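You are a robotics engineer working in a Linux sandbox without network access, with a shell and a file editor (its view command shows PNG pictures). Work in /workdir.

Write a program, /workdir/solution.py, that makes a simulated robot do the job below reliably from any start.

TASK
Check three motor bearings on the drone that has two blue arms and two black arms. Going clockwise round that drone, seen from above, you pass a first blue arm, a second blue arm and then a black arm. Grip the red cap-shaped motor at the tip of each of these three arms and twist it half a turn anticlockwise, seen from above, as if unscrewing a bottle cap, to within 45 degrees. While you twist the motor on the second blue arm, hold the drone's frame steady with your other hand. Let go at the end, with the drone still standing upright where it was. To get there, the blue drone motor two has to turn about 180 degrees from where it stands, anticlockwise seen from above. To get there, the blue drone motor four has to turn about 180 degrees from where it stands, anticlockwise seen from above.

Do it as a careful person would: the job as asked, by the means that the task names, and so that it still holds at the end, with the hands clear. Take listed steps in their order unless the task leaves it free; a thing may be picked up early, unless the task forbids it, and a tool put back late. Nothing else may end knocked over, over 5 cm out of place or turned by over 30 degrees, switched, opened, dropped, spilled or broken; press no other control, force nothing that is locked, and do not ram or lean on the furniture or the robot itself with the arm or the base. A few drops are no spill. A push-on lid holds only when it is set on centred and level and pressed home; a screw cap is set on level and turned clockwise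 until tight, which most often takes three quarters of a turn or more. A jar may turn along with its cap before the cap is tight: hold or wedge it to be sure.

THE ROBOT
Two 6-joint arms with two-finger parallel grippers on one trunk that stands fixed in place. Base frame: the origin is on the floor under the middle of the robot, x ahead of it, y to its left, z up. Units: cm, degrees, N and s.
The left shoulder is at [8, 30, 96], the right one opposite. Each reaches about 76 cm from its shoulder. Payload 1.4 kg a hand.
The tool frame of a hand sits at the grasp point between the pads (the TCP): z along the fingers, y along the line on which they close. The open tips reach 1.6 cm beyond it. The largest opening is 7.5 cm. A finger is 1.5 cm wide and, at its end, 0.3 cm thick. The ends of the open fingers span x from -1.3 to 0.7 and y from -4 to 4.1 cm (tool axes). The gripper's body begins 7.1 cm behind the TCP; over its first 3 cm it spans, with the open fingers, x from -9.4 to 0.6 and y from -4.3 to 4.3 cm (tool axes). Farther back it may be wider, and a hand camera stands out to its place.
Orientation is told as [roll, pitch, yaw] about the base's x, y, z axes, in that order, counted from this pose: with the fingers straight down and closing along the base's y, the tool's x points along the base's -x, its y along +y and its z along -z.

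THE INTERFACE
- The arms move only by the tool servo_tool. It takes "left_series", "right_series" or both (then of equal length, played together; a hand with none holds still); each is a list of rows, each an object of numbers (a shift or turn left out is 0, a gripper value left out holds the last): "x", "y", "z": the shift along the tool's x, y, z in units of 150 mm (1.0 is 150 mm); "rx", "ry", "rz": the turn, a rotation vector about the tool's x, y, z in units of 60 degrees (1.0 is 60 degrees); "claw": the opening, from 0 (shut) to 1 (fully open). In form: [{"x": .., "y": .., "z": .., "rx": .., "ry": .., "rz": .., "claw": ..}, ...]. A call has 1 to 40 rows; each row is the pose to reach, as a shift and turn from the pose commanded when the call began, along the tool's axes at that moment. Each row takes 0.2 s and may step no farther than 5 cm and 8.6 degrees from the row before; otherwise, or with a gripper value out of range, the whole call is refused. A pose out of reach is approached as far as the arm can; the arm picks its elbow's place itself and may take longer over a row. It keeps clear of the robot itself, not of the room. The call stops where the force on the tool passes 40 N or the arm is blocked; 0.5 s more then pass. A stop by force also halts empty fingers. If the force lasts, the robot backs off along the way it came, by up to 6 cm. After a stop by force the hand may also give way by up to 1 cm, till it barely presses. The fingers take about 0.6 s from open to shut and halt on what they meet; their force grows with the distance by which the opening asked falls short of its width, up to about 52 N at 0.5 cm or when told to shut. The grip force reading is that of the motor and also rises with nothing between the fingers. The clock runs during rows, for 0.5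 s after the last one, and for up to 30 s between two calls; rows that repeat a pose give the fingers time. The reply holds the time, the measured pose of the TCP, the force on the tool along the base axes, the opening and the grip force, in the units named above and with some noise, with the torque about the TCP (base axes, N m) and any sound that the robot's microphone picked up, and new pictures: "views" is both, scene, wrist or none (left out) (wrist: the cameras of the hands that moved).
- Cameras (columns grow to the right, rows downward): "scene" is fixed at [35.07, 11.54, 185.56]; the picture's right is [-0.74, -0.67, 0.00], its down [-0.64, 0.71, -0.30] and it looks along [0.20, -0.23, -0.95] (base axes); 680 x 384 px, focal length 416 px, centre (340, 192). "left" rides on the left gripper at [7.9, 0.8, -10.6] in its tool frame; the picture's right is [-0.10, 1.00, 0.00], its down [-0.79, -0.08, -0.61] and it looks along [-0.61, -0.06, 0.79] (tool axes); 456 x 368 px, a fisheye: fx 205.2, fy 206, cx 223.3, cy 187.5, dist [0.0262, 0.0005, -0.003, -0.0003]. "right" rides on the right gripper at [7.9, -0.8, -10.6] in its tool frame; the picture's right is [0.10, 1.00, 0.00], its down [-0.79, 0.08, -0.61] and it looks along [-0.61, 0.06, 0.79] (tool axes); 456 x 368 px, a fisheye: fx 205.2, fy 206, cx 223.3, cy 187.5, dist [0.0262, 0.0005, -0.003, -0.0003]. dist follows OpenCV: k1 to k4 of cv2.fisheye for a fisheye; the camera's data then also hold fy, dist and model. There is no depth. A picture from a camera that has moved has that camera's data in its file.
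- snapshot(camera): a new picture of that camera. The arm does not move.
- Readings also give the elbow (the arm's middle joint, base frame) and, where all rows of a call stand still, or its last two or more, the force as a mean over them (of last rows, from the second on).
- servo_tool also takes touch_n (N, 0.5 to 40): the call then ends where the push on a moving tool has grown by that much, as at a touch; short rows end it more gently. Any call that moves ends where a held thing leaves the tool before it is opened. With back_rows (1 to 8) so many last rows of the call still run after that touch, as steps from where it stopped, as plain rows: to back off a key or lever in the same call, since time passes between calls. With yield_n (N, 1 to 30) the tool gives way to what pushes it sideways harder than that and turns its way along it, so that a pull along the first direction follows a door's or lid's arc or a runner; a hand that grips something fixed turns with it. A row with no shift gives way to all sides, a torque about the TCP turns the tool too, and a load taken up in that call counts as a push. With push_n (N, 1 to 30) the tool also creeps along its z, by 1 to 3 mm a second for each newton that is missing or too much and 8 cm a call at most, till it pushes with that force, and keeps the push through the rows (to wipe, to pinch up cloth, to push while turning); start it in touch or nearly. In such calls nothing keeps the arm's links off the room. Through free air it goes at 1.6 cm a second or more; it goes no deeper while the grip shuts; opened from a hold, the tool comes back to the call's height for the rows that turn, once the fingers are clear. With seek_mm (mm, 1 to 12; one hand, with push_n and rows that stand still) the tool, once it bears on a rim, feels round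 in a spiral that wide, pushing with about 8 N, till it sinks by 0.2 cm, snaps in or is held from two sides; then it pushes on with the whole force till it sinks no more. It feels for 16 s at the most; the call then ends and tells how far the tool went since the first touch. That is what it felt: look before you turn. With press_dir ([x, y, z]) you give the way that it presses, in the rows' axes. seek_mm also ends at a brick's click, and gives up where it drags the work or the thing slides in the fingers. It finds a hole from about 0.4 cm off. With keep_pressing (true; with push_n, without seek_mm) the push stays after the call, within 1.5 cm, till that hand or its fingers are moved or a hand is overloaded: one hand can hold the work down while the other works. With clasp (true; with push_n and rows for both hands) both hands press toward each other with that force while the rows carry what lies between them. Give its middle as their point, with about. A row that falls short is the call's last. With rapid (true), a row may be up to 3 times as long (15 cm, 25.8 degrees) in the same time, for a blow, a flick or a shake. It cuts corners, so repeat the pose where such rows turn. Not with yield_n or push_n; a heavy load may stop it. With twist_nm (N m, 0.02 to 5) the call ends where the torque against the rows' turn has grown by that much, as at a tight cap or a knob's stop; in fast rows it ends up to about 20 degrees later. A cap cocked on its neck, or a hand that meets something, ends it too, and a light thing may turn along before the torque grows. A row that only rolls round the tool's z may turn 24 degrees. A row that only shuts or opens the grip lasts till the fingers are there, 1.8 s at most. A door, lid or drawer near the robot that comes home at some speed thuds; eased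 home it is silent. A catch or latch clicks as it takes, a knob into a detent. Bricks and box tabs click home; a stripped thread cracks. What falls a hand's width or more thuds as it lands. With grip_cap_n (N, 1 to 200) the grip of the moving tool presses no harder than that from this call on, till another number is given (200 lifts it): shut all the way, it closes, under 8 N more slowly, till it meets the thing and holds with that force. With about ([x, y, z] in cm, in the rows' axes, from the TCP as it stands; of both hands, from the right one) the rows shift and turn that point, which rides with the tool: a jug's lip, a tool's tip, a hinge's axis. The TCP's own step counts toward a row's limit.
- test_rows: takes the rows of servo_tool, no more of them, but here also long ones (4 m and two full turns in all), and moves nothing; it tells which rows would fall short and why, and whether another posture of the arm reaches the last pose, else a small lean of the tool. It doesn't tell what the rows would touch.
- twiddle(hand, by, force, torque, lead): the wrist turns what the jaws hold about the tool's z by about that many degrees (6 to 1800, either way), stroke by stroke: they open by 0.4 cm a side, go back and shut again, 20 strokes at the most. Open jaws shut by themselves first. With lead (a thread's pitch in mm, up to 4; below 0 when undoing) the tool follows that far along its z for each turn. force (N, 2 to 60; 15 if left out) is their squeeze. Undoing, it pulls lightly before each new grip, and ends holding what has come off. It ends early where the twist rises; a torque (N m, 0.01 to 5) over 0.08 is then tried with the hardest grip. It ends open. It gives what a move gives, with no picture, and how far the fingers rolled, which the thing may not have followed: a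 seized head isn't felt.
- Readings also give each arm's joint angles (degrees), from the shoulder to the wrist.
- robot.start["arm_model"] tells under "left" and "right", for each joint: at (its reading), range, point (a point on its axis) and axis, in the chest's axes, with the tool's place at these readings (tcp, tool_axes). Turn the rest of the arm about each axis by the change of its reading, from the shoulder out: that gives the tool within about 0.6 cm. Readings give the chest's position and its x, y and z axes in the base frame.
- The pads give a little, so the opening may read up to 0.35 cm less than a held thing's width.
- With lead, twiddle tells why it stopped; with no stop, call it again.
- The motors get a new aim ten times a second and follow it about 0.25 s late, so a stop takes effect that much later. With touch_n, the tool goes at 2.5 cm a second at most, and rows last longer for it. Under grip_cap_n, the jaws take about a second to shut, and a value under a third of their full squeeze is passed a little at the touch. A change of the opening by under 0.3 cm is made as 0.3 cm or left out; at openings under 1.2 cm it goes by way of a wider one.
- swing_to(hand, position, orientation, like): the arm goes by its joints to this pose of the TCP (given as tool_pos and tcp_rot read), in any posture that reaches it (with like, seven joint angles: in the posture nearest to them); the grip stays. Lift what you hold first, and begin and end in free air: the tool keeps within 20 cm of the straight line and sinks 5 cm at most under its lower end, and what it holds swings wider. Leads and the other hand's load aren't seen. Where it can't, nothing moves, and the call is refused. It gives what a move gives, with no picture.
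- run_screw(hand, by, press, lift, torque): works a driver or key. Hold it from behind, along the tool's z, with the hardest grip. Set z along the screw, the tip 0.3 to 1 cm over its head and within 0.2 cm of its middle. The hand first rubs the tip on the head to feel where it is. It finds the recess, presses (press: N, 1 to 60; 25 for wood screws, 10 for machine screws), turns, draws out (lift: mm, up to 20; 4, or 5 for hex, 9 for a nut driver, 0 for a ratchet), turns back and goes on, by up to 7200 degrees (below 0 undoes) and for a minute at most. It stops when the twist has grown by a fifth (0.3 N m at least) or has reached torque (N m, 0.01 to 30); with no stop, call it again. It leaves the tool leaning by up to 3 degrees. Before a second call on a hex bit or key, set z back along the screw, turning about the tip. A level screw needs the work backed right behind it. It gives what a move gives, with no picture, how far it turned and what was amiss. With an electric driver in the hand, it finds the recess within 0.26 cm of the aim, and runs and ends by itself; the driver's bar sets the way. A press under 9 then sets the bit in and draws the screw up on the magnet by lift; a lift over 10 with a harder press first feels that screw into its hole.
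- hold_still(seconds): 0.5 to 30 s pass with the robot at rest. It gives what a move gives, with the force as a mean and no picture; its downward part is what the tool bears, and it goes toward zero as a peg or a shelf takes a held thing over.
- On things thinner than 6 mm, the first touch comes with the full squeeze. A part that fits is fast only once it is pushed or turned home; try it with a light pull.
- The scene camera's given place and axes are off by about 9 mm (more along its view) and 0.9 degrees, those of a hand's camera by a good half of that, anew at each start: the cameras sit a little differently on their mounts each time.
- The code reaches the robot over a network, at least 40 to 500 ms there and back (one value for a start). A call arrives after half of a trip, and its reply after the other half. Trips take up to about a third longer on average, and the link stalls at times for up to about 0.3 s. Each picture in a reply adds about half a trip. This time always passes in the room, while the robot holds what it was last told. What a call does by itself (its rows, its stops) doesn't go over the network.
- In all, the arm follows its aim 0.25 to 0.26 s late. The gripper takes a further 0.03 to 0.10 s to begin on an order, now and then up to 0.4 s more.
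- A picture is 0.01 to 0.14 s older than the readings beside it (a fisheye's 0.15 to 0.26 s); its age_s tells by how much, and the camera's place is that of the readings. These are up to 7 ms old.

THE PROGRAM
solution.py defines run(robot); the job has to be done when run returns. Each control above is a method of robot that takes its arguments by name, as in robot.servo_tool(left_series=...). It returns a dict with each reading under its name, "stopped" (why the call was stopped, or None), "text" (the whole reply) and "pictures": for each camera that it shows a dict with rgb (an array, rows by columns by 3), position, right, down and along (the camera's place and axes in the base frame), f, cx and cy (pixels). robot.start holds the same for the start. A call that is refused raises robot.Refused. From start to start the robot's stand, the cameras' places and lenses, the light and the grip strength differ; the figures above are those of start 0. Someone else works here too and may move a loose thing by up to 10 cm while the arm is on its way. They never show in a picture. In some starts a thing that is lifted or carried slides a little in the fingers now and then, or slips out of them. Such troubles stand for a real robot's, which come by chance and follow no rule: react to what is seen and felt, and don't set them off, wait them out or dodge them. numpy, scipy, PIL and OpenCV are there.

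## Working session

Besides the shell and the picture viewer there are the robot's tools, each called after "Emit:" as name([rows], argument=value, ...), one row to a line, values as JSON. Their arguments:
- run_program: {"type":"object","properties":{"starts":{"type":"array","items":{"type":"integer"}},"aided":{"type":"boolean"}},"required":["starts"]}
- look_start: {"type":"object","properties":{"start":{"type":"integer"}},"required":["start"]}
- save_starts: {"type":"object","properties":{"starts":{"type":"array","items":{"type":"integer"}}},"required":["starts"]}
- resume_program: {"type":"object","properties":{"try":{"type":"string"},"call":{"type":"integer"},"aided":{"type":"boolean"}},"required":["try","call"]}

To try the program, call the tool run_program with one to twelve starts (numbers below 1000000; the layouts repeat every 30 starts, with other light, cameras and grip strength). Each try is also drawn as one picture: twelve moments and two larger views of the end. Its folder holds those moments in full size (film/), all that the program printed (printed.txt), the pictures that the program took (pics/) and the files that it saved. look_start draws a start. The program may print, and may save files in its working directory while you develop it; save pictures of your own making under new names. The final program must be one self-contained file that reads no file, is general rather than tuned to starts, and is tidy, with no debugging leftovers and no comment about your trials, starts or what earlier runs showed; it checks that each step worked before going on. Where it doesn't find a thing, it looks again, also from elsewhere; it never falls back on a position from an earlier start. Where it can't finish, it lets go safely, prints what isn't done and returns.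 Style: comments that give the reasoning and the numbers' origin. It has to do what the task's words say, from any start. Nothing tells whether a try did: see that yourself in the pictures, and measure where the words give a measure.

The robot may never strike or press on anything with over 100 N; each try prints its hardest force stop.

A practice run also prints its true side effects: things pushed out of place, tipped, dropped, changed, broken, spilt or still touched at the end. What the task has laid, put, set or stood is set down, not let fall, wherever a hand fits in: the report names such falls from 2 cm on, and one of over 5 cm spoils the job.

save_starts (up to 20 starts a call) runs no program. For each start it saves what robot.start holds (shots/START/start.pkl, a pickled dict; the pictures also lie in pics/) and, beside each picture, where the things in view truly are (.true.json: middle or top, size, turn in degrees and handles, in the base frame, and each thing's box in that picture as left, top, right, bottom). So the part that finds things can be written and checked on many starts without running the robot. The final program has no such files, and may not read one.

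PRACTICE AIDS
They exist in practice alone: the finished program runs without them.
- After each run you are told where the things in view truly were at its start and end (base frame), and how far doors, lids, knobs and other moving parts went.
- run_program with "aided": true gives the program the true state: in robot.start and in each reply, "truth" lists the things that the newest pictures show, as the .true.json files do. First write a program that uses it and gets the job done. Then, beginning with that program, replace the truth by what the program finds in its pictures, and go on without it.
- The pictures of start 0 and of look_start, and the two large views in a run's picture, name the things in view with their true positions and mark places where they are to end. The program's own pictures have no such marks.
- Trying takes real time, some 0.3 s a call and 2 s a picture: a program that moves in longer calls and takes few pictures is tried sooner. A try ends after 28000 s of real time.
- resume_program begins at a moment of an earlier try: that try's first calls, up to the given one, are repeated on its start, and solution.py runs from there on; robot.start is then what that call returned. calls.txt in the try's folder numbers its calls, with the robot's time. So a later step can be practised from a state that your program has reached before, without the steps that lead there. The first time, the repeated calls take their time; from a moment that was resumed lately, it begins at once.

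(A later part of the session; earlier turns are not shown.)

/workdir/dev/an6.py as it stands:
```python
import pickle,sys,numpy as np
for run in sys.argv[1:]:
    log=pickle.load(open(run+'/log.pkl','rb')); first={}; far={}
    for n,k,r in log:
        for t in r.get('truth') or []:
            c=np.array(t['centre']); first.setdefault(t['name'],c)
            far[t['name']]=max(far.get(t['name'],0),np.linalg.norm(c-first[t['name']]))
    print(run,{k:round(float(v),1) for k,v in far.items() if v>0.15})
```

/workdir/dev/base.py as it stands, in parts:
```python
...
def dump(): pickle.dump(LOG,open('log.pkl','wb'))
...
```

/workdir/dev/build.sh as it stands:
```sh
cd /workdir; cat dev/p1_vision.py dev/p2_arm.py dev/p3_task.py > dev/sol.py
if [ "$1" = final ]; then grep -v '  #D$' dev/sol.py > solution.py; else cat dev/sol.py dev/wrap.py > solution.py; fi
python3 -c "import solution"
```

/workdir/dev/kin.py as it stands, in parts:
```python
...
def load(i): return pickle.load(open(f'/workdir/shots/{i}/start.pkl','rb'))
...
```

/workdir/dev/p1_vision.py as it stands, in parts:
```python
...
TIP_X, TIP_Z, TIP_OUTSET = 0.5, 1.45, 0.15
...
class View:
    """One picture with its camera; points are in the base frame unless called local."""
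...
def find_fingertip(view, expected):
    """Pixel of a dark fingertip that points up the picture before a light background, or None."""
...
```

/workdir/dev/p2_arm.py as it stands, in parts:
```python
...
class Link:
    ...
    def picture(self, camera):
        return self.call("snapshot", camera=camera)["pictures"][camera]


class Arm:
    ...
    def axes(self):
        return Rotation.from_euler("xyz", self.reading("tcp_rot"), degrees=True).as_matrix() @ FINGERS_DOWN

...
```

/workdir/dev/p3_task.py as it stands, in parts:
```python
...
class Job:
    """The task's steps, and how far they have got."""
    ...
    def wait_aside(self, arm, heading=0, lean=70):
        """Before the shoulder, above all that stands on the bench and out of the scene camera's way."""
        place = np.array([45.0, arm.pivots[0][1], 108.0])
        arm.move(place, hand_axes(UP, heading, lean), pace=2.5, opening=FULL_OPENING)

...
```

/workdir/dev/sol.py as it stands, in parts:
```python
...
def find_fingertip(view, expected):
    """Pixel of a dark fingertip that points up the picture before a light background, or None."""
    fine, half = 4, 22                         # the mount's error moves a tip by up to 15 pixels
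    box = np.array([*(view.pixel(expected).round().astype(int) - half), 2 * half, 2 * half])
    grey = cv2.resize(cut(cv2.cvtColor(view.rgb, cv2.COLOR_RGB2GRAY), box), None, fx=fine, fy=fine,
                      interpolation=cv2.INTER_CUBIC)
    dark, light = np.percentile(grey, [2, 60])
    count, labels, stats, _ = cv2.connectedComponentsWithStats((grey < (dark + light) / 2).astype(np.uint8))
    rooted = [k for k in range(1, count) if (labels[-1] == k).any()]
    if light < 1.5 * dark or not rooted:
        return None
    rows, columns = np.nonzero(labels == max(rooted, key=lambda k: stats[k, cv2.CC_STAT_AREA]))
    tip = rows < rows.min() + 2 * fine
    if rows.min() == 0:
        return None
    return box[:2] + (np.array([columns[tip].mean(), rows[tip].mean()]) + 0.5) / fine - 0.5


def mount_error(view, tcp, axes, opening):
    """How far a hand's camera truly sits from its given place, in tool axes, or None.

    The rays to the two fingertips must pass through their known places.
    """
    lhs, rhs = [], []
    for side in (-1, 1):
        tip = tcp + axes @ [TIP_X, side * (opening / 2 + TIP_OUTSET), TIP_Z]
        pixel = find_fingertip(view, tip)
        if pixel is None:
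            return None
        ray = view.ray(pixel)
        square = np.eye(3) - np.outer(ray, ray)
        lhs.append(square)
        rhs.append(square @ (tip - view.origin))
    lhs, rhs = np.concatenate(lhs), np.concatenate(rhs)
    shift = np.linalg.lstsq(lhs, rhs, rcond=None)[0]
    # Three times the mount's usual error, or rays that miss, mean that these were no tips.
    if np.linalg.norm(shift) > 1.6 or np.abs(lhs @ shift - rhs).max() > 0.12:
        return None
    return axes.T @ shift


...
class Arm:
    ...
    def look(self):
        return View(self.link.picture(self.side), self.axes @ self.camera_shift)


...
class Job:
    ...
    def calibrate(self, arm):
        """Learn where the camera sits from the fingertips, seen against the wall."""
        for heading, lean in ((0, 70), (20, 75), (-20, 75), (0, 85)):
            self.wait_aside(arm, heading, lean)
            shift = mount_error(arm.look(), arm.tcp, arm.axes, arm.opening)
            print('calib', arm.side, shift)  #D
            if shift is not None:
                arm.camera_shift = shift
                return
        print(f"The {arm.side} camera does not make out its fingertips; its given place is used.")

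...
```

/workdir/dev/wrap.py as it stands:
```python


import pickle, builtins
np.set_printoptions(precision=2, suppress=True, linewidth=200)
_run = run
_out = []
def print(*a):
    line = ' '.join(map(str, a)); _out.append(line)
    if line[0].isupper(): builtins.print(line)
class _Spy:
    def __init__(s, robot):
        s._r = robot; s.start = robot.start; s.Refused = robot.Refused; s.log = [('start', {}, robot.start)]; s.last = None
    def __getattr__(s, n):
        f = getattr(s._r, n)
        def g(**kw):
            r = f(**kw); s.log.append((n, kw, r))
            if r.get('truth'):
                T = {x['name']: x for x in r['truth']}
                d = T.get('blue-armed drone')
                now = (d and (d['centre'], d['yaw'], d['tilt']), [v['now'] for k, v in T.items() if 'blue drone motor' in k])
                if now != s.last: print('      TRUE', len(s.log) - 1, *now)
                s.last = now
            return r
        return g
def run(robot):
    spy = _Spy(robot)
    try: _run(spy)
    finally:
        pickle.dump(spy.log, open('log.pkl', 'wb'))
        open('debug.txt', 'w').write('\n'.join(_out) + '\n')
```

View /workdir/dev/calib603646.png

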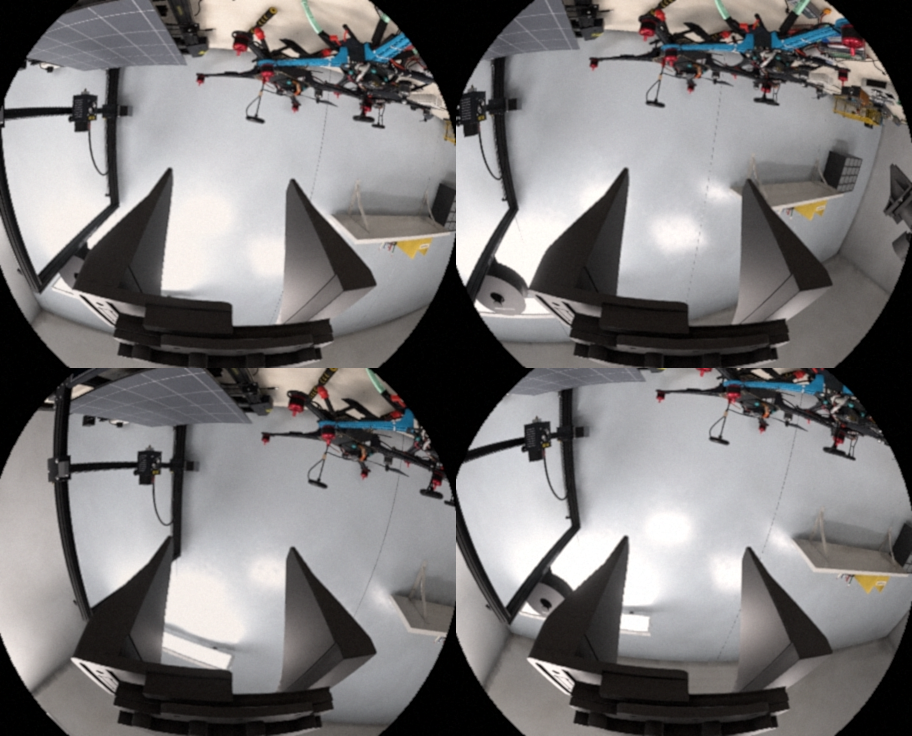

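```bash
cd /workdir; cat dev/p1_vision.py dev/p2_arm.py dev/p3_task.py > solution.py; cat >> solution.py <<'E'

def run(robot):
    import pickle
    job = Job(robot); out = []
    for arm in job.arms.values():
        for heading, lean in ((0, 70), (20, 75), (-20, 75), (0, 85)):
            job.wait_aside(arm, heading, lean)
            pic = job.link.picture(arm.side); view = View(pic)
            out.append((pic, arm.tcp, arm.axes, arm.opening))
            lhs, rhs, px = [], [], []
            for side in (-1, 1):
                tip = arm.tcp + arm.axes @ [TIP_X, side * (arm.opening / 2 + TIP_OUTSET), TIP_Z]
                pixel = find_fingertip(view, tip); px.append(None if pixel is None else np.round(pixel - view.pixel(tip), 1))
                if pixel is None: continue
                ray = view.ray(pixel); sq = np.eye(3) - np.outer(ray, ray); lhs.append(sq); rhs.append(sq @ (tip - view.origin))
            if len(lhs) == 2:
                lhs, rhs = np.concatenate(lhs), np.concatenate(rhs); sh = np.linalg.lstsq(lhs, rhs, rcond=None)[0]
                print(arm.side, px, np.round(arm.axes.T @ sh, 2), round(float(np.linalg.norm(sh)), 2), round(float(np.abs(lhs @ sh - rhs).max()), 3))
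            else: print(arm.side, px)
    pickle.dump(out, open('cal.pkl', 'wb'))
E
python3 - <<'E'
import glob,re,numpy as np
v={}
for f in glob.glob('/workdir/runs/*/debug.txt'):
    for l in open(f):
        if l.startswith('calib') and 'None' not in l:
            v[(f.split('start')[1].split('/')[0],l.split()[1])]=[float(x) for x in re.findall(r'-?[\d.]+',l)]
a=np.array(list(v.values())); print(len(a),a.mean(0).round(2),a.std(0).round(2),np.sort(np.linalg.norm(a,axis=1)).round(2)[-8:])
E
```

```text
34 [-0.01  0.03  0.08] [0.47 0.34 0.52] [0.91 1.   1.   1.14 1.19 1.27 1.48 1.57]
```

Emit:
run_program(starts=[603646], aided=true)

```text
start 603646: the program ran to its end; ended at 25 s after 16 calls; force stops 0; side effects: none; picture: runs/026_start603646/film.png
truly, at the start (base frame, cm): blue-armed drone middle [69.4, -2.8, 88.0], turned -90.0 degrees; blue drone motor one middle [46.7, -10.1, 90.8], turned to -0.0 degrees (shut 0.0, open 360.0); blue drone motor two middle [61.0, 16.2, 88.2], turned to 0.0 degrees (shut 0.0, open 360.0); blue drone motor four middle [77.7, -21.4, 92.7], turned to -0.0 degrees (shut 0.0, open 360.0); long usb cable middle [59.8, 33.1, 77.9]; two-pin plug middle [60.0, -32.7, 76.7], turned -86.0 degrees; adapter cord middle [60.0, -24.4, 76.6]; small battery red lead middle [61.5, 31.4, 76.4]; small battery black lead middle [61.9, 31.3, 76.5]; short usb cable middle [62.8, 32.3, 77.5]; long cable small plug middle [55.0, 48.9, 76.3], turned 0.0 degrees; slim battery middle [61.6, 17.9, 77.7], turned 168.0 degrees; short cable small plug middle [59.0, 45.9, 76.3], turned 0.0 degrees; green-label battery middle [64.8, 25.2, 77.5], turned 168.0 degrees; small battery plug middle [65.5, 32.8, 76.4], turned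 -96.0 degrees; grey battery plug middle [58.3, -12.6, 76.4], turned -177.0 degrees
truly, at the end (base frame, cm): blue-armed drone middle [69.4, -2.8, 88.0], turned -90.0 degrees; blue drone motor one middle [46.7, -10.1, 90.8], turned to -0.0 degrees (shut 0.0, open 360.0); blue drone motor two middle [61.0, 16.2, 88.2], turned to 0.0 degrees (shut 0.0, open 360.0); blue drone motor four middle [77.7, -21.4, 92.7], turned to -0.0 degrees (shut 0.0, open 360.0); long usb cable middle [59.8, 33.1, 77.9]; skid drone motor three middle [70.9, -28.2, 90.1], turned to 0.0 degrees (shut 0.0, open 360.0); short usb cable middle [62.8, 32.3, 77.5]; silver-nut propeller middle [69.4, 10.5, 92.2], turned -90.0 degrees; black drone motor one middle [69.4, 10.5, 90.0], turned to -0.0 degrees (shut 0.0, open 360.0); green-label battery middle [64.8, 25.2, 77.5], turned 168.0 degrees; slim battery middle [61.6, 17.9, 77.7], turned 168.0 degrees; big battery middle [64.5, 20.6, 77.8], turned 162.0 degrees; two-pin plug middle [60.0, -32.7, 76.7], turned -86.0 degrees; small battery middle [66.7, 28.7, 77.0], turned 174.0 degrees; adapter cord middle [60.0, -24.4, 76.6]; blue battery middle [62.0, 14.4, 77.3], turned 176.0 degrees
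truly, parts that move: blue drone motor one turns from 0 (shut) to 360 (open) degrees: -0 at the start, -0 to -0 on the way, -0 at the end; blue drone motor two turns from 0 (shut) to 360 (open) degrees: 0 at the start, 0 to 0 on the way, 0 at the end; blue drone motor four turns from 0 (shut) to 360 (open) degrees: -0 at the start, -0 to -0 on the way, -0 at the end; skid drone motor three turns from 0 (shut) to 360 (open) degrees: 0 at the start, 0 to 0 on the way, 0 at the end; printer power key slides from 0 (shut) to 2 (open) mm: -0 at the start, -0 to -0 on the way, -0 at the end; black drone motor one turns from 0 (shut) to 360 (open) degrees: -0 at the start, -0 to -0 on the way, -0 at the end
left [array([-5.4, -6.7]), array([ 3.9, -8.5])] [-1.04 -0.05  0.73] 1.27 0.025
left [array([-5.2, -6.6]), array([ 3.9, -8.3])] [-1.01 -0.05  0.7 ] 1.23 0.023
left [array([-5.3, -6.6]), array([ 4. , -8.4])] [-1.03 -0.05  0.73] 1.26 0.025
left [array([-5.8, -6.9]), array([ 3.2, -8.7])] [-1.04 -0.01  0.69] 1.25 0.022
right [array([0.3, 6.2]), array([13.9,  8.2])] [-0.58 -0.42  1.71] 1.85 0.025
right [array([0.2, 6.2]), array([14.6,  7.2])] [-0.65 -0.43  1.75] 1.92 0.007
right [None, array([13.7,  8.6])]
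right [array([0.3, 6.3]), array([13.9,  8.3])] [-0.57 -0.42  1.7 ] 1.84 0.024
```

```bash
cd /workdir; cp dev/final_v3.py solution.py
```

```text
(no output)
```

```bash
cd /workdir; python3 - <<'E'
p='dev/p1_vision.py'; s=open(p).read()
old=s[s.index("    # Three times the mount's usual error, or rays that miss"):]
new='''    if np.abs(lhs @ shift - rhs).max() > 0.12:     # rays that miss by two pixels were not aimed at the tips
        return None
    return axes.T @ shift
'''
s=s.replace(old,new); open(p,'w').write(s)
p='dev/p3_task.py'; s=open(p).read()
old=s[s.index("        for heading, lean in ((0, 70), (20, 75)"):s.index('        print(f"The {arm.side} camera does not')]
new='''        doubted = []
        for heading, lean in ((0, 70), (20, 75), (-20, 75), (0, 85), (10, 80)):
            self.wait_aside(arm, heading, lean)
            shift = mount_error(arm.look(), arm.tcp, arm.axes, arm.opening)
            print('calib', arm.side, shift)  #D
            if shift is None:
                continue
            # Over three times the mount's usual error is believed only if another background gives the same.
            if np.linalg.norm(shift) < 1.6 or any(np.linalg.norm(shift - other) < 0.3 for other in doubted):
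                arm.camera_shift = shift
                return
            doubted.append(shift)
'''
s=s.replace(old,new); open(p,'w').write(s)
E
sh dev/build.sh; cp dev/final_v3.py solution.py; cat > dev/t_cal.py <<'E'
import sys,glob,json,pickle,re,numpy as np
from PIL import Image
np.set_printoptions(precision=2,suppress=True,linewidth=200)
src=open('/workdir/dev/sol.py').read()
def mod(h):
    g={}; exec(src.replace('fine, half = 4, 22',f'fine, half = 4, {h}'),g); return g
M={h:mod(h) for h in (22,28,32)}; S=M[22]
cal=pickle.load(open('/workdir/runs/026_start603646/cal.pkl','rb')); mount={}
for side,(pic,tcp,axes,op) in (('left',cal[0]),('right',cal[4])):
    v=S['View'](pic); mount[side]=(axes.T@(v.origin-tcp),axes.T@v.axes); print(side,mount[side][0])
offs=[];bad=0;n=0;norms=[]
for run in sorted(glob.glob('/workdir/runs/0[12][3458]_start*')):
    if run.split('/')[-1][:3] not in ('013','014','018','024','025'): continue
    for side in ('left','right'):
        f=sorted(glob.glob(f'{run}/pics/*_{side}.png'))[1]
        d=json.load(open(f[:-3]+'json')); d['rgb']=np.array(Image.open(f).convert('RGB'))
        v=S['View'](d); axes=v.axes@mount[side][1].T; tcp=v.origin-axes@mount[side][0]
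        r={h:g['mount_error'](v,tcp,axes,7.5) for h,g in M.items()}; n+=1
        for sd in (-1,1):
            tip=tcp+axes@[.5,sd*3.9,1.45]; px=M[28]['find_fingertip'](v,tip)
            if px is not None and r[28] is not None: offs.append(px-v.pixel(tip))
        if r[28] is not None: norms.append(np.linalg.norm(r[28]))
        if any(x is None for x in r.values()) or max(np.linalg.norm(r[22]-x) for x in r.values())>0.15: print(run[-16:],side,r)
offs=np.array(offs); print(n,'offset sd',offs.std(0),'largest',np.sort(np.abs(offs).max(1))[-6:],'norms',np.sort(norms)[-6:])
E
python3 dev/t_cal.py
```

```text
left [  7.95   0.81 -10.69]
right [  7.96  -0.85 -10.67]
120 offset sd [4.91 4.55] largest [12.68 12.8  13.23 13.92 14.53 15.17] norms [1.3  1.34 1.35 1.39 1.54 1.85]
```

```bash
cd /workdir; sh dev/build.sh
```

```text
(no output)
```

Emit:
run_program(starts=[603646], aided=true)

```text
start 603646: the program ran to its end; ended at 311 s after 169 calls; force stops 0; side effects: none; picture: runs/027_start603646/film.png
truly, at the start (base frame, cm): blue-armed drone middle [69.4, -2.8, 88.0], turned -90.0 degrees; blue drone motor one middle [46.7, -10.1, 90.8], turned to -0.0 degrees (shut 0.0, open 360.0); blue drone motor two middle [61.0, 16.2, 88.2], turned to 0.0 degrees (shut 0.0, open 360.0); blue drone motor four middle [77.7, -21.4, 92.7], turned to -0.0 degrees (shut 0.0, open 360.0); long usb cable middle [59.8, 33.1, 77.9]; two-pin plug middle [60.0, -32.7, 76.7], turned -86.0 degrees; adapter cord middle [60.0, -24.4, 76.6]; small battery red lead middle [61.5, 31.4, 76.4]; small battery black lead middle [61.9, 31.3, 76.5]; short usb cable middle [62.8, 32.3, 77.5]; long cable small plug middle [55.0, 48.9, 76.3], turned 0.0 degrees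; slim battery middle [61.6, 17.9, 77.7], turned 168.0 degrees; short cable small plug middle [59.0, 45.9, 76.3], turned 0.0 degrees; green-label battery middle [64.8, 25.2, 77.5], turned 168.0 degrees; small battery plug middle [65.5, 32.8, 76.4], turned -96.0 degrees; grey battery plug middle [58.3, -12.6, 76.4], turned -177.0 degrees
truly, at the end (base frame, cm): blue-armed drone middle [69.4, -3.1, 88.0], turned -91.0 degrees; blue drone motor one middle [46.6, -9.9, 90.8], turned to 184.6 degrees (shut 0.0, open 360.0); blue drone motor two middle [61.4, 16.1, 88.2], turned to 186.7 degrees (shut 0.0, open 360.0); blue drone motor four middle [77.3, -21.9, 92.7], turned to 171.1 degrees (shut 0.0, open 360.0); skid drone motor three middle [70.9, -28.2, 90.1], turned to 0.0 degrees (shut 0.0, open 360.0); long usb cable middle [59.8, 33.1, 77.9]; short usb cable middle [62.8, 32.3, 77.5]; small battery red lead middle [61.5, 31.4, 76.4]; small battery black lead middle [61.9, 31.3, 76.5]; silver-nut propeller middle [69.4, 10.5, 92.2], turned -90.0 degrees; two-pin plug middle [60.0, -32.7, 76.7], turned -86.0 degrees; black drone motor one middle [69.4, 10.5, 90.0], turned to -0.0 degrees (shut 0.0, open 360.0); green-label battery middle [64.8, 25.2, 77.5], turned 168.0 degrees; slim battery middle [61.6, 17.9, 77.7], turned 168.0 degrees; adapter cord middle [60.0, -24.4, 76.6]; big battery middle [64.5, 20.6, 77.8], turned 162.0 degrees
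truly, parts that move: blue drone motor one turns from 0 (shut) to 360 (open) degrees: -0 at the start, -0 to 184.6 on the way, 184.6 at the end; blue drone motor two turns from 0 (shut) to 360 (open) degrees: 0 at the start, -0.2 to 186.7 on the way, 186.7 at the end; blue drone motor four turns from 0 (shut) to 360 (open) degrees: -0 at the start, -0.3 to 171.1 on the way, 171.1 at the end; skid drone motor three turns from 0 (shut) to 360 (open) degrees: 0 at the start, 0 to 0 on the way, 0 at the end; black drone motor one turns from 0 (shut) to 360 (open) degrees: -0 at the start, -0 to -0 on the way, -0 at the end; skid drone motor one turns from 0 (shut) to 360 (open) degrees: 0 at the start, 0 to 0 on the way, 0 at the end; black drone motor two turns from 0 (shut) to 360 (open) degrees: -0 at the start, -0 to -0 on the way, -0 at the end
Motor on the first blue arm: turned by 180 degrees.
Motor on the second blue arm: turned by 180 degrees.
Motor on the black arm: turned by 180 degrees.
```

```bash
cd /workdir; grep calib runs/027_start603646/debug.txt; (cd dev; python3 an4.py ../runs/027_start603646; python3 an6.py ../runs/027_start603646); sh dev/build.sh final; cp solution.py dev/final_v4.py; diff dev/final_v3.py solution.py; awk 'length>120' solution.py; grep -n '#D\|truth\|open(\|pickle' solution.py; python3 - <<'E'
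import random,glob
random.seed(31)
used={int(p.split('start')[1]) for p in glob.glob('/workdir/runs/*_start*')}
L=lambda s:(s%30)%4 if s%30<20 else 3
c=[]
for want in (0,0,0,0,1,1,1,2,2,2,3,3):
    while True:
        s=random.randrange(5000,1000000)
        if L(s)==want and s not in used: c.append(s);break
random.shuffle(c); print(c,[L(s) for s in c])
E
```

```text
calib left [-1.04 -0.05  0.73]
calib right [-0.55 -0.42  1.69]
calib right [-0.71 -0.46  1.85]
start603646 lean ['85', '85', '85', '85', '85', '85', '85', '70', '70', '70', '70', '70', '70', '70'] hold ['1.43'] w 2.62 2.83 up -0.41 0.5 elbow 40.8 dip -1.02 lat 0.64 F 17 tilt 0 []
../runs/027_start603646 {'blue-armed drone': 0.5, 'blue drone motor one': 0.5, 'blue drone motor two': 0.5, 'blue drone motor four': 0.7}
357,358c357
<     # Three times the mount's usual error, or rays that miss, mean that these were no tips.
<     if np.linalg.norm(shift) > 1.6 or np.abs(lhs @ shift - rhs).max() > 0.12:
---
>     if np.abs(lhs @ shift - rhs).max() > 0.12:     # rays that miss by two pixels were not aimed at the tips
581c580,581
<         for heading, lean in ((0, 70), (20, 75), (-20, 75), (0, 85)):
---
>         doubted = []
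>         for heading, lean in ((0, 70), (20, 75), (-20, 75), (0, 85), (10, 80)):
584c584,587
<             if shift is not None:
---
>             if shift is None:
>                 continue
>             # Over three times the mount's usual error is believed only if another background gives the same.
>             if np.linalg.norm(shift) < 1.6 or any(np.linalg.norm(shift - other) < 0.3 for other in doubted):
586a590
>             doubted.append(shift)
[312624, 355583, 437611, 50370, 39724, 122858, 562038, 148212, 219883, 399696, 630849, 510512] [3, 3, 1, 0, 0, 0, 2, 0, 1, 2, 1, 2]
```

Emit:
run_program(starts=[312624,355583,437611,50370,39724,122858,562038,148212,219883,399696,630849,510512])

```text
start 312624: the program ran to its end; ended at 288 s after 155 calls; force stops 0; side effects: none; picture: runs/028_start312624/film.png
truly, at the start (base frame, cm): blue-armed drone middle [64.4, -2.8, 88.0], turned -90.0 degrees; blue drone motor one middle [41.7, -10.1, 90.8], turned to -0.0 degrees (shut 0.0, open 360.0); blue drone motor two middle [56.0, 16.2, 88.2], turned to 0.0 degrees (shut 0.0, open 360.0); blue drone motor four middle [72.7, -21.4, 92.7], turned to -0.0 degrees (shut 0.0, open 360.0); long usb cable middle [54.8, 33.1, 77.9]; two-pin plug middle [55.0, -32.7, 76.7], turned -86.0 degrees; adapter cord middle [55.0, -24.4, 76.6]; small battery red lead middle [56.5, 31.4, 76.4]; small battery black lead middle [56.9, 31.3, 76.5]; short usb cable middle [57.8, 32.3, 77.5]; green-label battery middle [59.8, 25.2, 77.5], turned 168.0 degrees; slim battery middle [56.6, 17.9, 77.7], turned 168.0 degrees; small battery plug middle [60.5, 32.8, 76.4], turned -96.0 degrees; big battery middle [59.5, 20.6, 77.8], turned 162.0 degrees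; short cable small plug middle [54.0, 45.9, 76.3], turned 0.0 degrees; long cable small plug middle [50.0, 48.9, 76.3], turned 0.0 degrees
truly, at the end (base frame, cm): blue-armed drone middle [64.3, -2.8, 88.0], turned -90.0 degrees; blue drone motor one middle [41.7, -10.1, 90.8], turned to 183.2 degrees (shut 0.0, open 360.0); blue drone motor two middle [56.1, 16.2, 88.2], turned to 176.2 degrees (shut 0.0, open 360.0); blue drone motor four middle [72.6, -21.5, 92.7], turned to 161.1 degrees (shut 0.0, open 360.0); skid drone motor three middle [65.9, -28.2, 90.1], turned to 0.0 degrees (shut 0.0, open 360.0); long usb cable middle [54.8, 33.1, 77.9]; silver-nut propeller middle [64.4, 10.5, 92.2], turned -90.0 degrees; two-pin plug middle [55.0, -32.7, 76.7], turned -86.0 degrees; short usb cable middle [57.8, 32.3, 77.5]; black drone motor one middle [64.4, 10.5, 90.0], turned to -0.0 degrees (shut 0.0, open 360.0); adapter cord middle [55.0, -24.4, 76.6]; small battery red lead middle [56.5, 31.4, 76.4]; small battery black lead middle [56.9, 31.3, 76.5]; green-label battery middle [59.8, 25.2, 77.5], turned 168.0 degrees; slim battery middle [56.6, 17.9, 77.7], turned 168.0 degrees; big battery middle [59.5, 20.6, 77.8], turned 162.0 degrees
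truly, parts that move: blue drone motor one turns from 0 (shut) to 360 (open) degrees: -0 at the start, -0.1 to 183.2 on the way, 183.2 at the end; blue drone motor two turns from 0 (shut) to 360 (open) degrees: 0 at the start, -1.6 to 176.2 on the way, 176.2 at the end; blue drone motor four turns from 0 (shut) to 360 (open) degrees: -0 at the start, -0.6 to 161.3 on the way, 161.1 at the end; skid drone motor three turns from 0 (shut) to 360 (open) degrees: 0 at the start, 0 to 0 on the way, 0 at the end; black drone motor one turns from 0 (shut) to 360 (open) degrees: -0 at the start, -0 to -0 on the way, -0 at the end; printer power key slides from 0 (shut) to 2 (open) mm: -0 at the start, -0 to -0 on the way, -0 at the end; skid drone motor one turns from 0 (shut) to 360 (open) degrees: 0 at the start, 0 to 0 on the way, 0 at the end; black drone motor two turns from 0 (shut) to 360 (open) degrees: -0 at the start, -0 to -0 on the way, -0 at the end
Motor on the first blue arm: turned by 178 degrees.
Motor on the second blue arm: turned by 178 degrees.
Motor on the black arm: turned by 180 degrees.

start 355583: the program ran to its end; ended at 260 s after 167 calls; force stops 0; side effects: none; picture: runs/028_start355583/film.png
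truly, at the start (base frame, cm): blue-armed drone middle [64.4, -2.8, 88.0], turned -90.0 degrees; blue drone motor one middle [41.7, -10.1, 90.8], turned to -0.0 degrees (shut 0.0, open 360.0); blue drone motor two middle [56.0, 16.2, 88.2], turned to 0.0 degrees (shut 0.0, open 360.0); blue drone motor four middle [72.7, -21.4, 92.7], turned to -0.0 degrees (shut 0.0, open 360.0); long usb cable middle [54.8, 33.1, 77.9]; two-pin plug middle [55.0, -32.7, 76.7], turned -86.0 degrees; adapter cord middle [55.0, -24.4, 76.6]; small battery red lead middle [56.5, 31.4, 76.4]; small battery black lead middle [56.9, 31.3, 76.5]; short usb cable middle [57.8, 32.3, 77.5]; green-label battery middle [59.8, 25.2, 77.5], turned 168.0 degrees; slim battery middle [56.6, 17.9, 77.7], turned 168.0 degrees; small battery plug middle [60.5, 32.8, 76.4], turned -96.0 degrees; short cable small plug middle [54.0, 45.9, 76.3], turned 0.0 degrees; big battery middle [59.5, 20.6, 77.8], turned 162.0 degrees; long cable small plug middle [50.0, 48.9, 76.3], turned 0.0 degrees
truly, at the end (base frame, cm): blue-armed drone middle [64.0, -3.1, 88.0], turned -91.0 degrees; blue drone motor one middle [41.2, -9.8, 90.8], turned to 183.6 degrees (shut 0.0, open 360.0); blue drone motor two middle [56.2, 16.1, 88.2], turned to 171.0 degrees (shut 0.0, open 360.0); blue drone motor four middle [71.8, -22.0, 92.7], turned to 170.6 degrees (shut 0.0, open 360.0); skid drone motor three middle [65.9, -28.2, 90.1], turned to 0.0 degrees (shut 0.0, open 360.0); long usb cable middle [54.8, 33.1, 77.9]; silver-nut propeller middle [64.4, 10.5, 92.2], turned -90.0 degrees; two-pin plug middle [55.0, -32.7, 76.7], turned -86.0 degrees; black drone motor one middle [64.4, 10.5, 90.0], turned to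 -0.0 degrees (shut 0.0, open 360.0); adapter cord middle [55.0, -24.4, 76.6]; short usb cable middle [57.8, 32.3, 77.5]; small battery red lead middle [56.5, 31.4, 76.4]; small battery black lead middle [56.9, 31.3, 76.5]; green-label battery middle [59.8, 25.2, 77.5], turned 168.0 degrees; slim battery middle [56.6, 17.9, 77.7], turned 168.0 degrees; big battery middle [59.5, 20.6, 77.8], turned 162.0 degrees
truly, parts that move: blue drone motor one turns from 0 (shut) to 360 (open) degrees: -0 at the start, -0 to 183.6 on the way, 183.6 at the end; blue drone motor two turns from 0 (shut) to 360 (open) degrees: 0 at the start, -3.5 to 171 on the way, 171 at the end; blue drone motor four turns from 0 (shut) to 360 (open) degrees: -0 at the start, -1.4 to 170.6 on the way, 170.6 at the end; skid drone motor three turns from 0 (shut) to 360 (open) degrees: 0 at the start, 0 to 0 on the way, 0 at the end; printer power key slides from 0 (shut) to 2 (open) mm: -0 at the start, -0 to -0 on the way, -0 at the end; black drone motor one turns from 0 (shut) to 360 (open) degrees: -0 at the start, -0 to -0 on the way, -0 at the end; skid drone motor one turns from 0 (shut) to 360 (open) degrees: 0 at the start, 0 to 0 on the way, 0 at the end; black drone motor two turns from 0 (shut) to 360 (open) degrees: -0 at the start, -0 to -0 on the way, -0 at the end
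Motor on the first blue arm: turned by 178 degrees.
Motor on the second blue arm: turned by 179 degrees.
Motor on the black arm: turned by 178 degrees.

start 437611: the program ran to its end; ended at 270 s after 155 calls; force stops 0; side effects: none; picture: runs/028_start437611/film.png
truly, at the start (base frame, cm): blue-armed drone middle [64.4, 2.2, 88.0], turned -90.0 degrees; blue drone motor one middle [41.7, -5.1, 90.8], turned to -0.0 degrees (shut 0.0, open 360.0); blue drone motor two middle [56.0, 21.2, 88.2], turned to 0.0 degrees (shut 0.0, open 360.0); blue drone motor four middle [72.7, -16.4, 92.7], turned to -0.0 degrees (shut 0.0, open 360.0); two-pin plug middle [55.0, -27.7, 76.7], turned -86.0 degrees; long usb cable middle [54.8, 38.1, 77.9]; slim battery middle [56.6, 22.9, 77.7], turned 168.0 degrees; adapter cord middle [55.0, -19.4, 76.6]; small battery black lead middle [56.9, 36.3, 76.5]; short usb cable middle [57.8, 37.3, 77.5]; green-label battery middle [59.8, 30.2, 77.5], turned 168.0 degrees; big battery middle [59.5, 25.6, 77.8], turned 162.0 degrees; blue battery middle [57.0, 19.4, 77.3], turned 176.0 degrees; small battery middle [61.7, 33.7, 77.0], turned 174.0 degrees; small battery plug middle [60.5, 37.8, 76.4], turned -96.0 degrees; mains adapter middle [63.4, -23.2, 77.5], turned 136.0 degrees
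truly, at the end (base frame, cm): blue-armed drone middle [64.0, 2.0, 88.0], turned -90.0 degrees; blue drone motor one middle [41.3, -5.3, 90.8], turned to 181.8 degrees (shut 0.0, open 360.0); blue drone motor two middle [55.6, 20.9, 88.2], turned to 172.7 degrees (shut 0.0, open 360.0); blue drone motor four middle [72.3, -16.7, 92.7], turned to 169.5 degrees (shut 0.0, open 360.0); skid drone motor three middle [65.9, -23.2, 90.1], turned to 0.0 degrees (shut 0.0, open 360.0); silver-nut propeller middle [64.4, 15.5, 92.2], turned -90.0 degrees; black drone motor one middle [64.4, 15.5, 90.0], turned to -0.0 degrees (shut 0.0, open 360.0); two-pin plug middle [55.0, -27.7, 76.7], turned -86.0 degrees; long usb cable middle [54.8, 38.1, 77.9]; adapter cord middle [55.0, -19.4, 76.6]; slim battery middle [56.6, 22.9, 77.7], turned 168.0 degrees; short usb cable middle [57.8, 37.3, 77.5]; big battery middle [59.5, 25.6, 77.8], turned 162.0 degrees; green-label battery middle [59.8, 30.2, 77.5], turned 168.0 degrees; small battery red lead middle [56.5, 36.4, 76.4]; small battery black lead middle [56.9, 36.3, 76.5]
truly, parts that move: blue drone motor one turns from 0 (shut) to 360 (open) degrees: -0 at the start, -0 to 181.8 on the way, 181.8 at the end; blue drone motor two turns from 0 (shut) to 360 (open) degrees: 0 at the start, -1.6 to 172.7 on the way, 172.7 at the end; blue drone motor four turns from 0 (shut) to 360 (open) degrees: -0 at the start, -0.1 to 169.5 on the way, 169.5 at the end; skid drone motor three turns from 0 (shut) to 360 (open) degrees: 0 at the start, 0 to 0 on the way, 0 at the end; printer power key slides from 0 (shut) to 2 (open) mm: -0 at the start, -0 to -0 on the way, -0 at the end; black drone motor one turns from 0 (shut) to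 360 (open) degrees: -0 at the start, -0 to -0 on the way, -0 at the end; printer preheat key slides from 0 (shut) to 2 (open) mm: -0 at the start, -0 to -0 on the way, -0 at the end; skid drone motor one turns from 0 (shut) to 360 (open) degrees: 0 at the start, 0 to 0 on the way, 0 at the end
Motor on the first blue arm: turned by 179 degrees.
Motor on the second blue arm: turned by 179 degrees.
Motor on the black arm: turned by 179 degrees.

start 50370: the program ran to its end; ended at 269 s after 159 calls; force stops 0; side effects: none; picture: runs/028_start50370/film.png
truly, at the start (base frame, cm): blue-armed drone middle [69.4, -2.8, 88.0], turned -90.0 degrees; blue drone motor one middle [46.7, -10.1, 90.8], turned to -0.0 degrees (shut 0.0, open 360.0); blue drone motor two middle [61.0, 16.2, 88.2], turned to 0.0 degrees (shut 0.0, open 360.0); blue drone motor four middle [77.7, -21.4, 92.7], turned to -0.0 degrees (shut 0.0, open 360.0); long usb cable middle [59.8, 33.1, 77.9]; two-pin plug middle [60.0, -32.7, 76.7], turned -86.0 degrees; adapter cord middle [60.0, -24.4, 76.6]; small battery red lead middle [61.5, 31.4, 76.4]; small battery black lead middle [61.9, 31.3, 76.5]; short usb cable middle [62.8, 32.3, 77.5]; long cable small plug middle [55.0, 48.9, 76.3], turned 0.0 degrees; slim battery middle [61.6, 17.9, 77.7], turned 168.0 degrees; green-label battery middle [64.8, 25.2, 77.5], turned 168.0 degrees; grey battery plug middle [58.3, -12.6, 76.4], turned -177.0 degrees; small battery plug middle [65.5, 32.8, 76.4], turned -96.0 degrees; big battery middle [64.5, 20.6, 77.8], turned 162.0 degrees
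truly, at the end (base frame, cm): blue-armed drone middle [69.5, -2.6, 88.0], turned -90.0 degrees; blue drone motor one middle [46.8, -9.9, 90.8], turned to 182.6 degrees (shut 0.0, open 360.0); blue drone motor two middle [61.2, 16.4, 88.2], turned to 174.2 degrees (shut 0.0, open 360.0); blue drone motor four middle [77.7, -21.3, 92.7], turned to 173.4 degrees (shut 0.0, open 360.0); skid drone motor three middle [70.9, -28.2, 90.1], turned to 0.0 degrees (shut 0.0, open 360.0); two-pin plug middle [60.0, -32.7, 76.7], turned -86.0 degrees; adapter cord middle [60.0, -24.4, 76.6]; long usb cable middle [59.8, 33.1, 77.9]; short usb cable middle [62.8, 32.3, 77.5]; silver-nut propeller middle [69.4, 10.5, 92.2], turned -90.0 degrees; small battery red lead middle [61.5, 31.4, 76.4]; small battery black lead middle [61.9, 31.3, 76.5]; black drone motor one middle [69.4, 10.5, 90.0], turned to -0.0 degrees (shut 0.0, open 360.0); mains adapter middle [68.4, -28.2, 77.5], turned 136.0 degrees; slim battery middle [61.6, 17.9, 77.7], turned 168.0 degrees; green-label battery middle [64.8, 25.2, 77.5], turned 168.0 degrees
truly, parts that move: blue drone motor one turns from 0 (shut) to 360 (open) degrees: -0 at the start, -0 to 182.6 on the way, 182.6 at the end; blue drone motor two turns from 0 (shut) to 360 (open) degrees: 0 at the start, -1.6 to 174.2 on the way, 174.2 at the end; blue drone motor four turns from 0 (shut) to 360 (open) degrees: -0 at the start, -1.4 to 173.4 on the way, 173.4 at the end; skid drone motor three turns from 0 (shut) to 360 (open) degrees: 0 at the start, 0 to 0 on the way, 0 at the end; printer power key slides from 0 (shut) to 2 (open) mm: -0 at the start, -0 to -0 on the way, -0 at the end; black drone motor one turns from 0 (shut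) to 360 (open) degrees: -0 at the start, -0 to -0 on the way, -0 at the end; skid drone motor one turns from 0 (shut) to 360 (open) degrees: 0 at the start, 0 to 0 on the way, 0 at the end; black drone motor two turns from 0 (shut) to 360 (open) degrees: -0 at the start, -0 to -0 on the way, -0 at the end
Motor on the first blue arm: turned by 180 degrees.
Motor on the second blue arm: turned by 181 degrees.
Motor on the black arm: turned by 178 degrees.

start 39724: the program ran to its end; ended at 260 s after 149 calls; force stops 0; side effects: none; picture: runs/028_start39724/film.png
truly, at the start (base frame, cm): blue-armed drone middle [69.4, -2.8, 88.0], turned -90.0 degrees; blue drone motor one middle [46.7, -10.1, 90.8], turned to -0.0 degrees (shut 0.0, open 360.0); blue drone motor two middle [61.0, 16.2, 88.2], turned to 0.0 degrees (shut 0.0, open 360.0); blue drone motor four middle [77.7, -21.4, 92.7], turned to -0.0 degrees (shut 0.0, open 360.0); long usb cable middle [59.8, 33.1, 77.9]; two-pin plug middle [60.0, -32.7, 76.7], turned -86.0 degrees; adapter cord middle [60.0, -24.4, 76.6]; small battery red lead middle [61.5, 31.4, 76.4]; small battery black lead middle [61.9, 31.3, 76.5]; short usb cable middle [62.8, 32.3, 77.5]; long cable small plug middle [55.0, 48.9, 76.3], turned 0.0 degrees; slim battery middle [61.6, 17.9, 77.7], turned 168.0 degrees; short cable small plug middle [59.0, 45.9, 76.3], turned 0.0 degrees; green-label battery middle [64.8, 25.2, 77.5], turned 168.0 degrees; grey battery plug middle [58.3, -12.6, 76.4], turned -177.0 degrees; small battery plug middle [65.5, 32.8, 76.4], turned -96.0 degrees
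truly, at the end (base frame, cm): blue-armed drone middle [69.3, -3.0, 88.0], turned -90.0 degrees; blue drone motor one middle [46.7, -10.3, 90.8], turned to 181.7 degrees (shut 0.0, open 360.0); blue drone motor two middle [61.1, 16.0, 88.2], turned to 182.7 degrees (shut 0.0, open 360.0); blue drone motor four middle [77.6, -21.7, 92.7], turned to 167.0 degrees (shut 0.0, open 360.0); long usb cable middle [59.8, 33.1, 77.9]; skid drone motor three middle [70.9, -28.2, 90.1], turned to 0.0 degrees (shut 0.0, open 360.0); short usb cable middle [62.8, 32.3, 77.5]; small battery red lead middle [61.5, 31.4, 76.4]; small battery black lead middle [61.9, 31.3, 76.5]; silver-nut propeller middle [69.4, 10.5, 92.2], turned -90.0 degrees; green-label battery middle [64.8, 25.2, 77.5], turned 168.0 degrees; slim battery middle [61.6, 17.9, 77.7], turned 168.0 degrees; black drone motor one middle [69.4, 10.5, 90.0], turned to -0.0 degrees (shut 0.0, open 360.0); two-pin plug middle [60.0, -32.7, 76.7], turned -86.0 degrees; big battery middle [64.5, 20.6, 77.8], turned 162.0 degrees; adapter cord middle [60.0, -24.4, 76.6]
truly, parts that move: blue drone motor one turns from 0 (shut) to 360 (open) degrees: -0 at the start, -0 to 181.7 on the way, 181.7 at the end; blue drone motor two turns from 0 (shut) to 360 (open) degrees: 0 at the start, 0 to 182.7 on the way, 182.7 at the end; blue drone motor four turns from 0 (shut) to 360 (open) degrees: -0 at the start, -0.9 to 167 on the way, 167 at the end; skid drone motor three turns from 0 (shut) to 360 (open) degrees: 0 at the start, 0 to 0 on the way, 0 at the end; black drone motor one turns from 0 (shut) to 360 (open) degrees: -0 at the start, -0 to -0 on the way, -0 at the end; skid drone motor one turns from 0 (shut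) to 360 (open) degrees: 0 at the start, 0 to 0 on the way, 0 at the end; black drone motor two turns from 0 (shut) to 360 (open) degrees: -0 at the start, -0 to -0 on the way, -0 at the end
Motor on the first blue arm: turned by 180 degrees.
Motor on the second blue arm: turned by 180 degrees.
Motor on the black arm: turned by 180 degrees.

start 122858: the program ran to its end; ended at 259 s after 163 calls; force stops 0; side effects: none; picture: runs/028_start122858/film.png
truly, at the start (base frame, cm): blue-armed drone middle [69.4, -2.8, 88.0], turned -90.0 degrees; blue drone motor one middle [46.7, -10.1, 90.8], turned to -0.0 degrees (shut 0.0, open 360.0); blue drone motor two middle [61.0, 16.2, 88.2], turned to 0.0 degrees (shut 0.0, open 360.0); blue drone motor four middle [77.7, -21.4, 92.7], turned to -0.0 degrees (shut 0.0, open 360.0); long usb cable middle [59.8, 33.1, 77.9]; two-pin plug middle [60.0, -32.7, 76.7], turned -86.0 degrees; adapter cord middle [60.0, -24.4, 76.6]; small battery red lead middle [61.5, 31.4, 76.4]; small battery black lead middle [61.9, 31.3, 76.5]; short usb cable middle [62.8, 32.3, 77.5]; slim battery middle [61.6, 17.9, 77.7], turned 168.0 degrees; long cable small plug middle [55.0, 48.9, 76.3], turned 0.0 degrees; green-label battery middle [64.8, 25.2, 77.5], turned 168.0 degrees; short cable small plug middle [59.0, 45.9, 76.3], turned 0.0 degrees; grey battery plug middle [58.3, -12.6, 76.4], turned -177.0 degrees; big battery middle [64.5, 20.6, 77.8], turned 162.0 degrees
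truly, at the end (base frame, cm): blue-armed drone middle [69.4, -2.9, 88.0], turned -90.0 degrees; blue drone motor one middle [46.7, -10.4, 90.8], turned to 181.3 degrees (shut 0.0, open 360.0); blue drone motor two middle [60.9, 16.0, 88.2], turned to 172.9 degrees (shut 0.0, open 360.0); blue drone motor four middle [77.8, -21.5, 92.7], turned to 175.1 degrees (shut 0.0, open 360.0); skid drone motor three middle [70.9, -28.2, 90.1], turned to 0.0 degrees (shut 0.0, open 360.0); two-pin plug middle [60.0, -32.7, 76.7], turned -86.0 degrees; long usb cable middle [59.8, 33.1, 77.9]; adapter cord middle [60.0, -24.4, 76.6]; short usb cable middle [62.8, 32.3, 77.5]; silver-nut propeller middle [69.4, 10.5, 92.2], turned -90.0 degrees; small battery red lead middle [61.5, 31.4, 76.4]; small battery black lead middle [61.9, 31.3, 76.5]; black drone motor one middle [69.4, 10.5, 90.0], turned to -0.0 degrees (shut 0.0, open 360.0); green-label battery middle [64.8, 25.2, 77.5], turned 168.0 degrees; slim battery middle [61.6, 17.9, 77.7], turned 168.0 degrees; grey battery plug middle [58.3, -12.6, 76.4], turned -177.0 degrees
truly, parts that move: blue drone motor one turns from 0 (shut) to 360 (open) degrees: -0 at the start, -0 to 181.3 on the way, 181.3 at the end; blue drone motor two turns from 0 (shut) to 360 (open) degrees: 0 at the start, -1.6 to 172.9 on the way, 172.9 at the end; blue drone motor four turns from 0 (shut) to 360 (open) degrees: -0 at the start, -1 to 175.1 on the way, 175.1 at the end; skid drone motor three turns from 0 (shut) to 360 (open) degrees: 0 at the start, 0 to 0 on the way, 0 at the end; printer power key slides from 0 (shut) to 2 (open) mm: -0 at the start, -0 to -0 on the way, -0 at the end; black drone motor one turns from 0 (shut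) to 360 (open) degrees: -0 at the start, -0 to -0 on the way, -0 at the end; skid drone motor one turns from 0 (shut) to 360 (open) degrees: 0 at the start, 0 to 0 on the way, 0 at the end; black drone motor two turns from 0 (shut) to 360 (open) degrees: -0 at the start, -0 to -0 on the way, -0 at the end
Motor on the first blue arm: turned by 180 degrees.
Motor on the second blue arm: turned by 181 degrees.
Motor on the black arm: turned by 178 degrees.

start 562038: the program ran to its end; ended at 290 s after 161 calls; force stops 0; side effects: none; picture: runs/028_start562038/film.png
truly, at the start (base frame, cm): blue-armed drone middle [64.4, -7.8, 88.0], turned -90.0 degrees; blue drone motor one middle [41.7, -15.1, 90.8], turned to -0.0 degrees (shut 0.0, open 360.0); blue drone motor two middle [56.0, 11.2, 88.2], turned to 0.0 degrees (shut 0.0, open 360.0); blue drone motor four middle [72.7, -26.4, 92.7], turned to -0.0 degrees (shut 0.0, open 360.0); long usb cable middle [54.8, 28.1, 77.9]; adapter cord middle [55.0, -29.4, 76.6]; two-pin plug middle [55.0, -37.7, 76.7], turned -86.0 degrees; long cable small plug middle [50.0, 43.9, 76.3], turned 0.0 degrees; small battery red lead middle [56.5, 26.4, 76.4]; small battery black lead middle [56.9, 26.3, 76.5]; short usb cable middle [57.8, 27.3, 77.5]; short cable small plug middle [54.0, 40.9, 76.3], turned 0.0 degrees; grey battery plug middle [53.3, -17.6, 76.4], turned -177.0 degrees; small battery plug middle [60.5, 27.8, 76.4], turned -96.0 degrees; green-label battery middle [59.8, 20.2, 77.5], turned 168.0 degrees; small battery middle [61.7, 23.7, 77.0], turned 174.0 degrees
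truly, at the end (base frame, cm): blue-armed drone middle [63.9, -8.0, 88.0], turned -92.0 degrees; blue drone motor one middle [41.0, -14.4, 90.8], turned to 186.8 degrees (shut 0.0, open 360.0); blue drone motor two middle [56.3, 11.3, 88.2], turned to 179.2 degrees (shut 0.0, open 360.0); blue drone motor four middle [71.5, -26.9, 92.7], turned to 168.2 degrees (shut 0.0, open 360.0); skid drone motor three middle [65.9, -33.3, 90.1], turned to 0.0 degrees (shut 0.0, open 360.0); long usb cable middle [54.8, 28.1, 77.9]; short usb cable middle [57.8, 27.3, 77.5]; small battery red lead middle [56.5, 26.4, 76.4]; small battery black lead middle [56.9, 26.3, 76.5]; adapter cord middle [55.0, -29.4, 76.6]; two-pin plug middle [55.0, -37.7, 76.7], turned -86.0 degrees; small battery plug middle [60.5, 27.8, 76.4], turned -96.0 degrees; green-label battery middle [59.8, 20.2, 77.5], turned 168.0 degrees; small battery middle [61.7, 23.7, 77.0], turned 174.0 degrees; silver-nut propeller middle [64.4, 5.5, 92.2], turned -90.0 degrees; grey battery plug middle [53.3, -17.6, 76.4], turned -177.0 degrees
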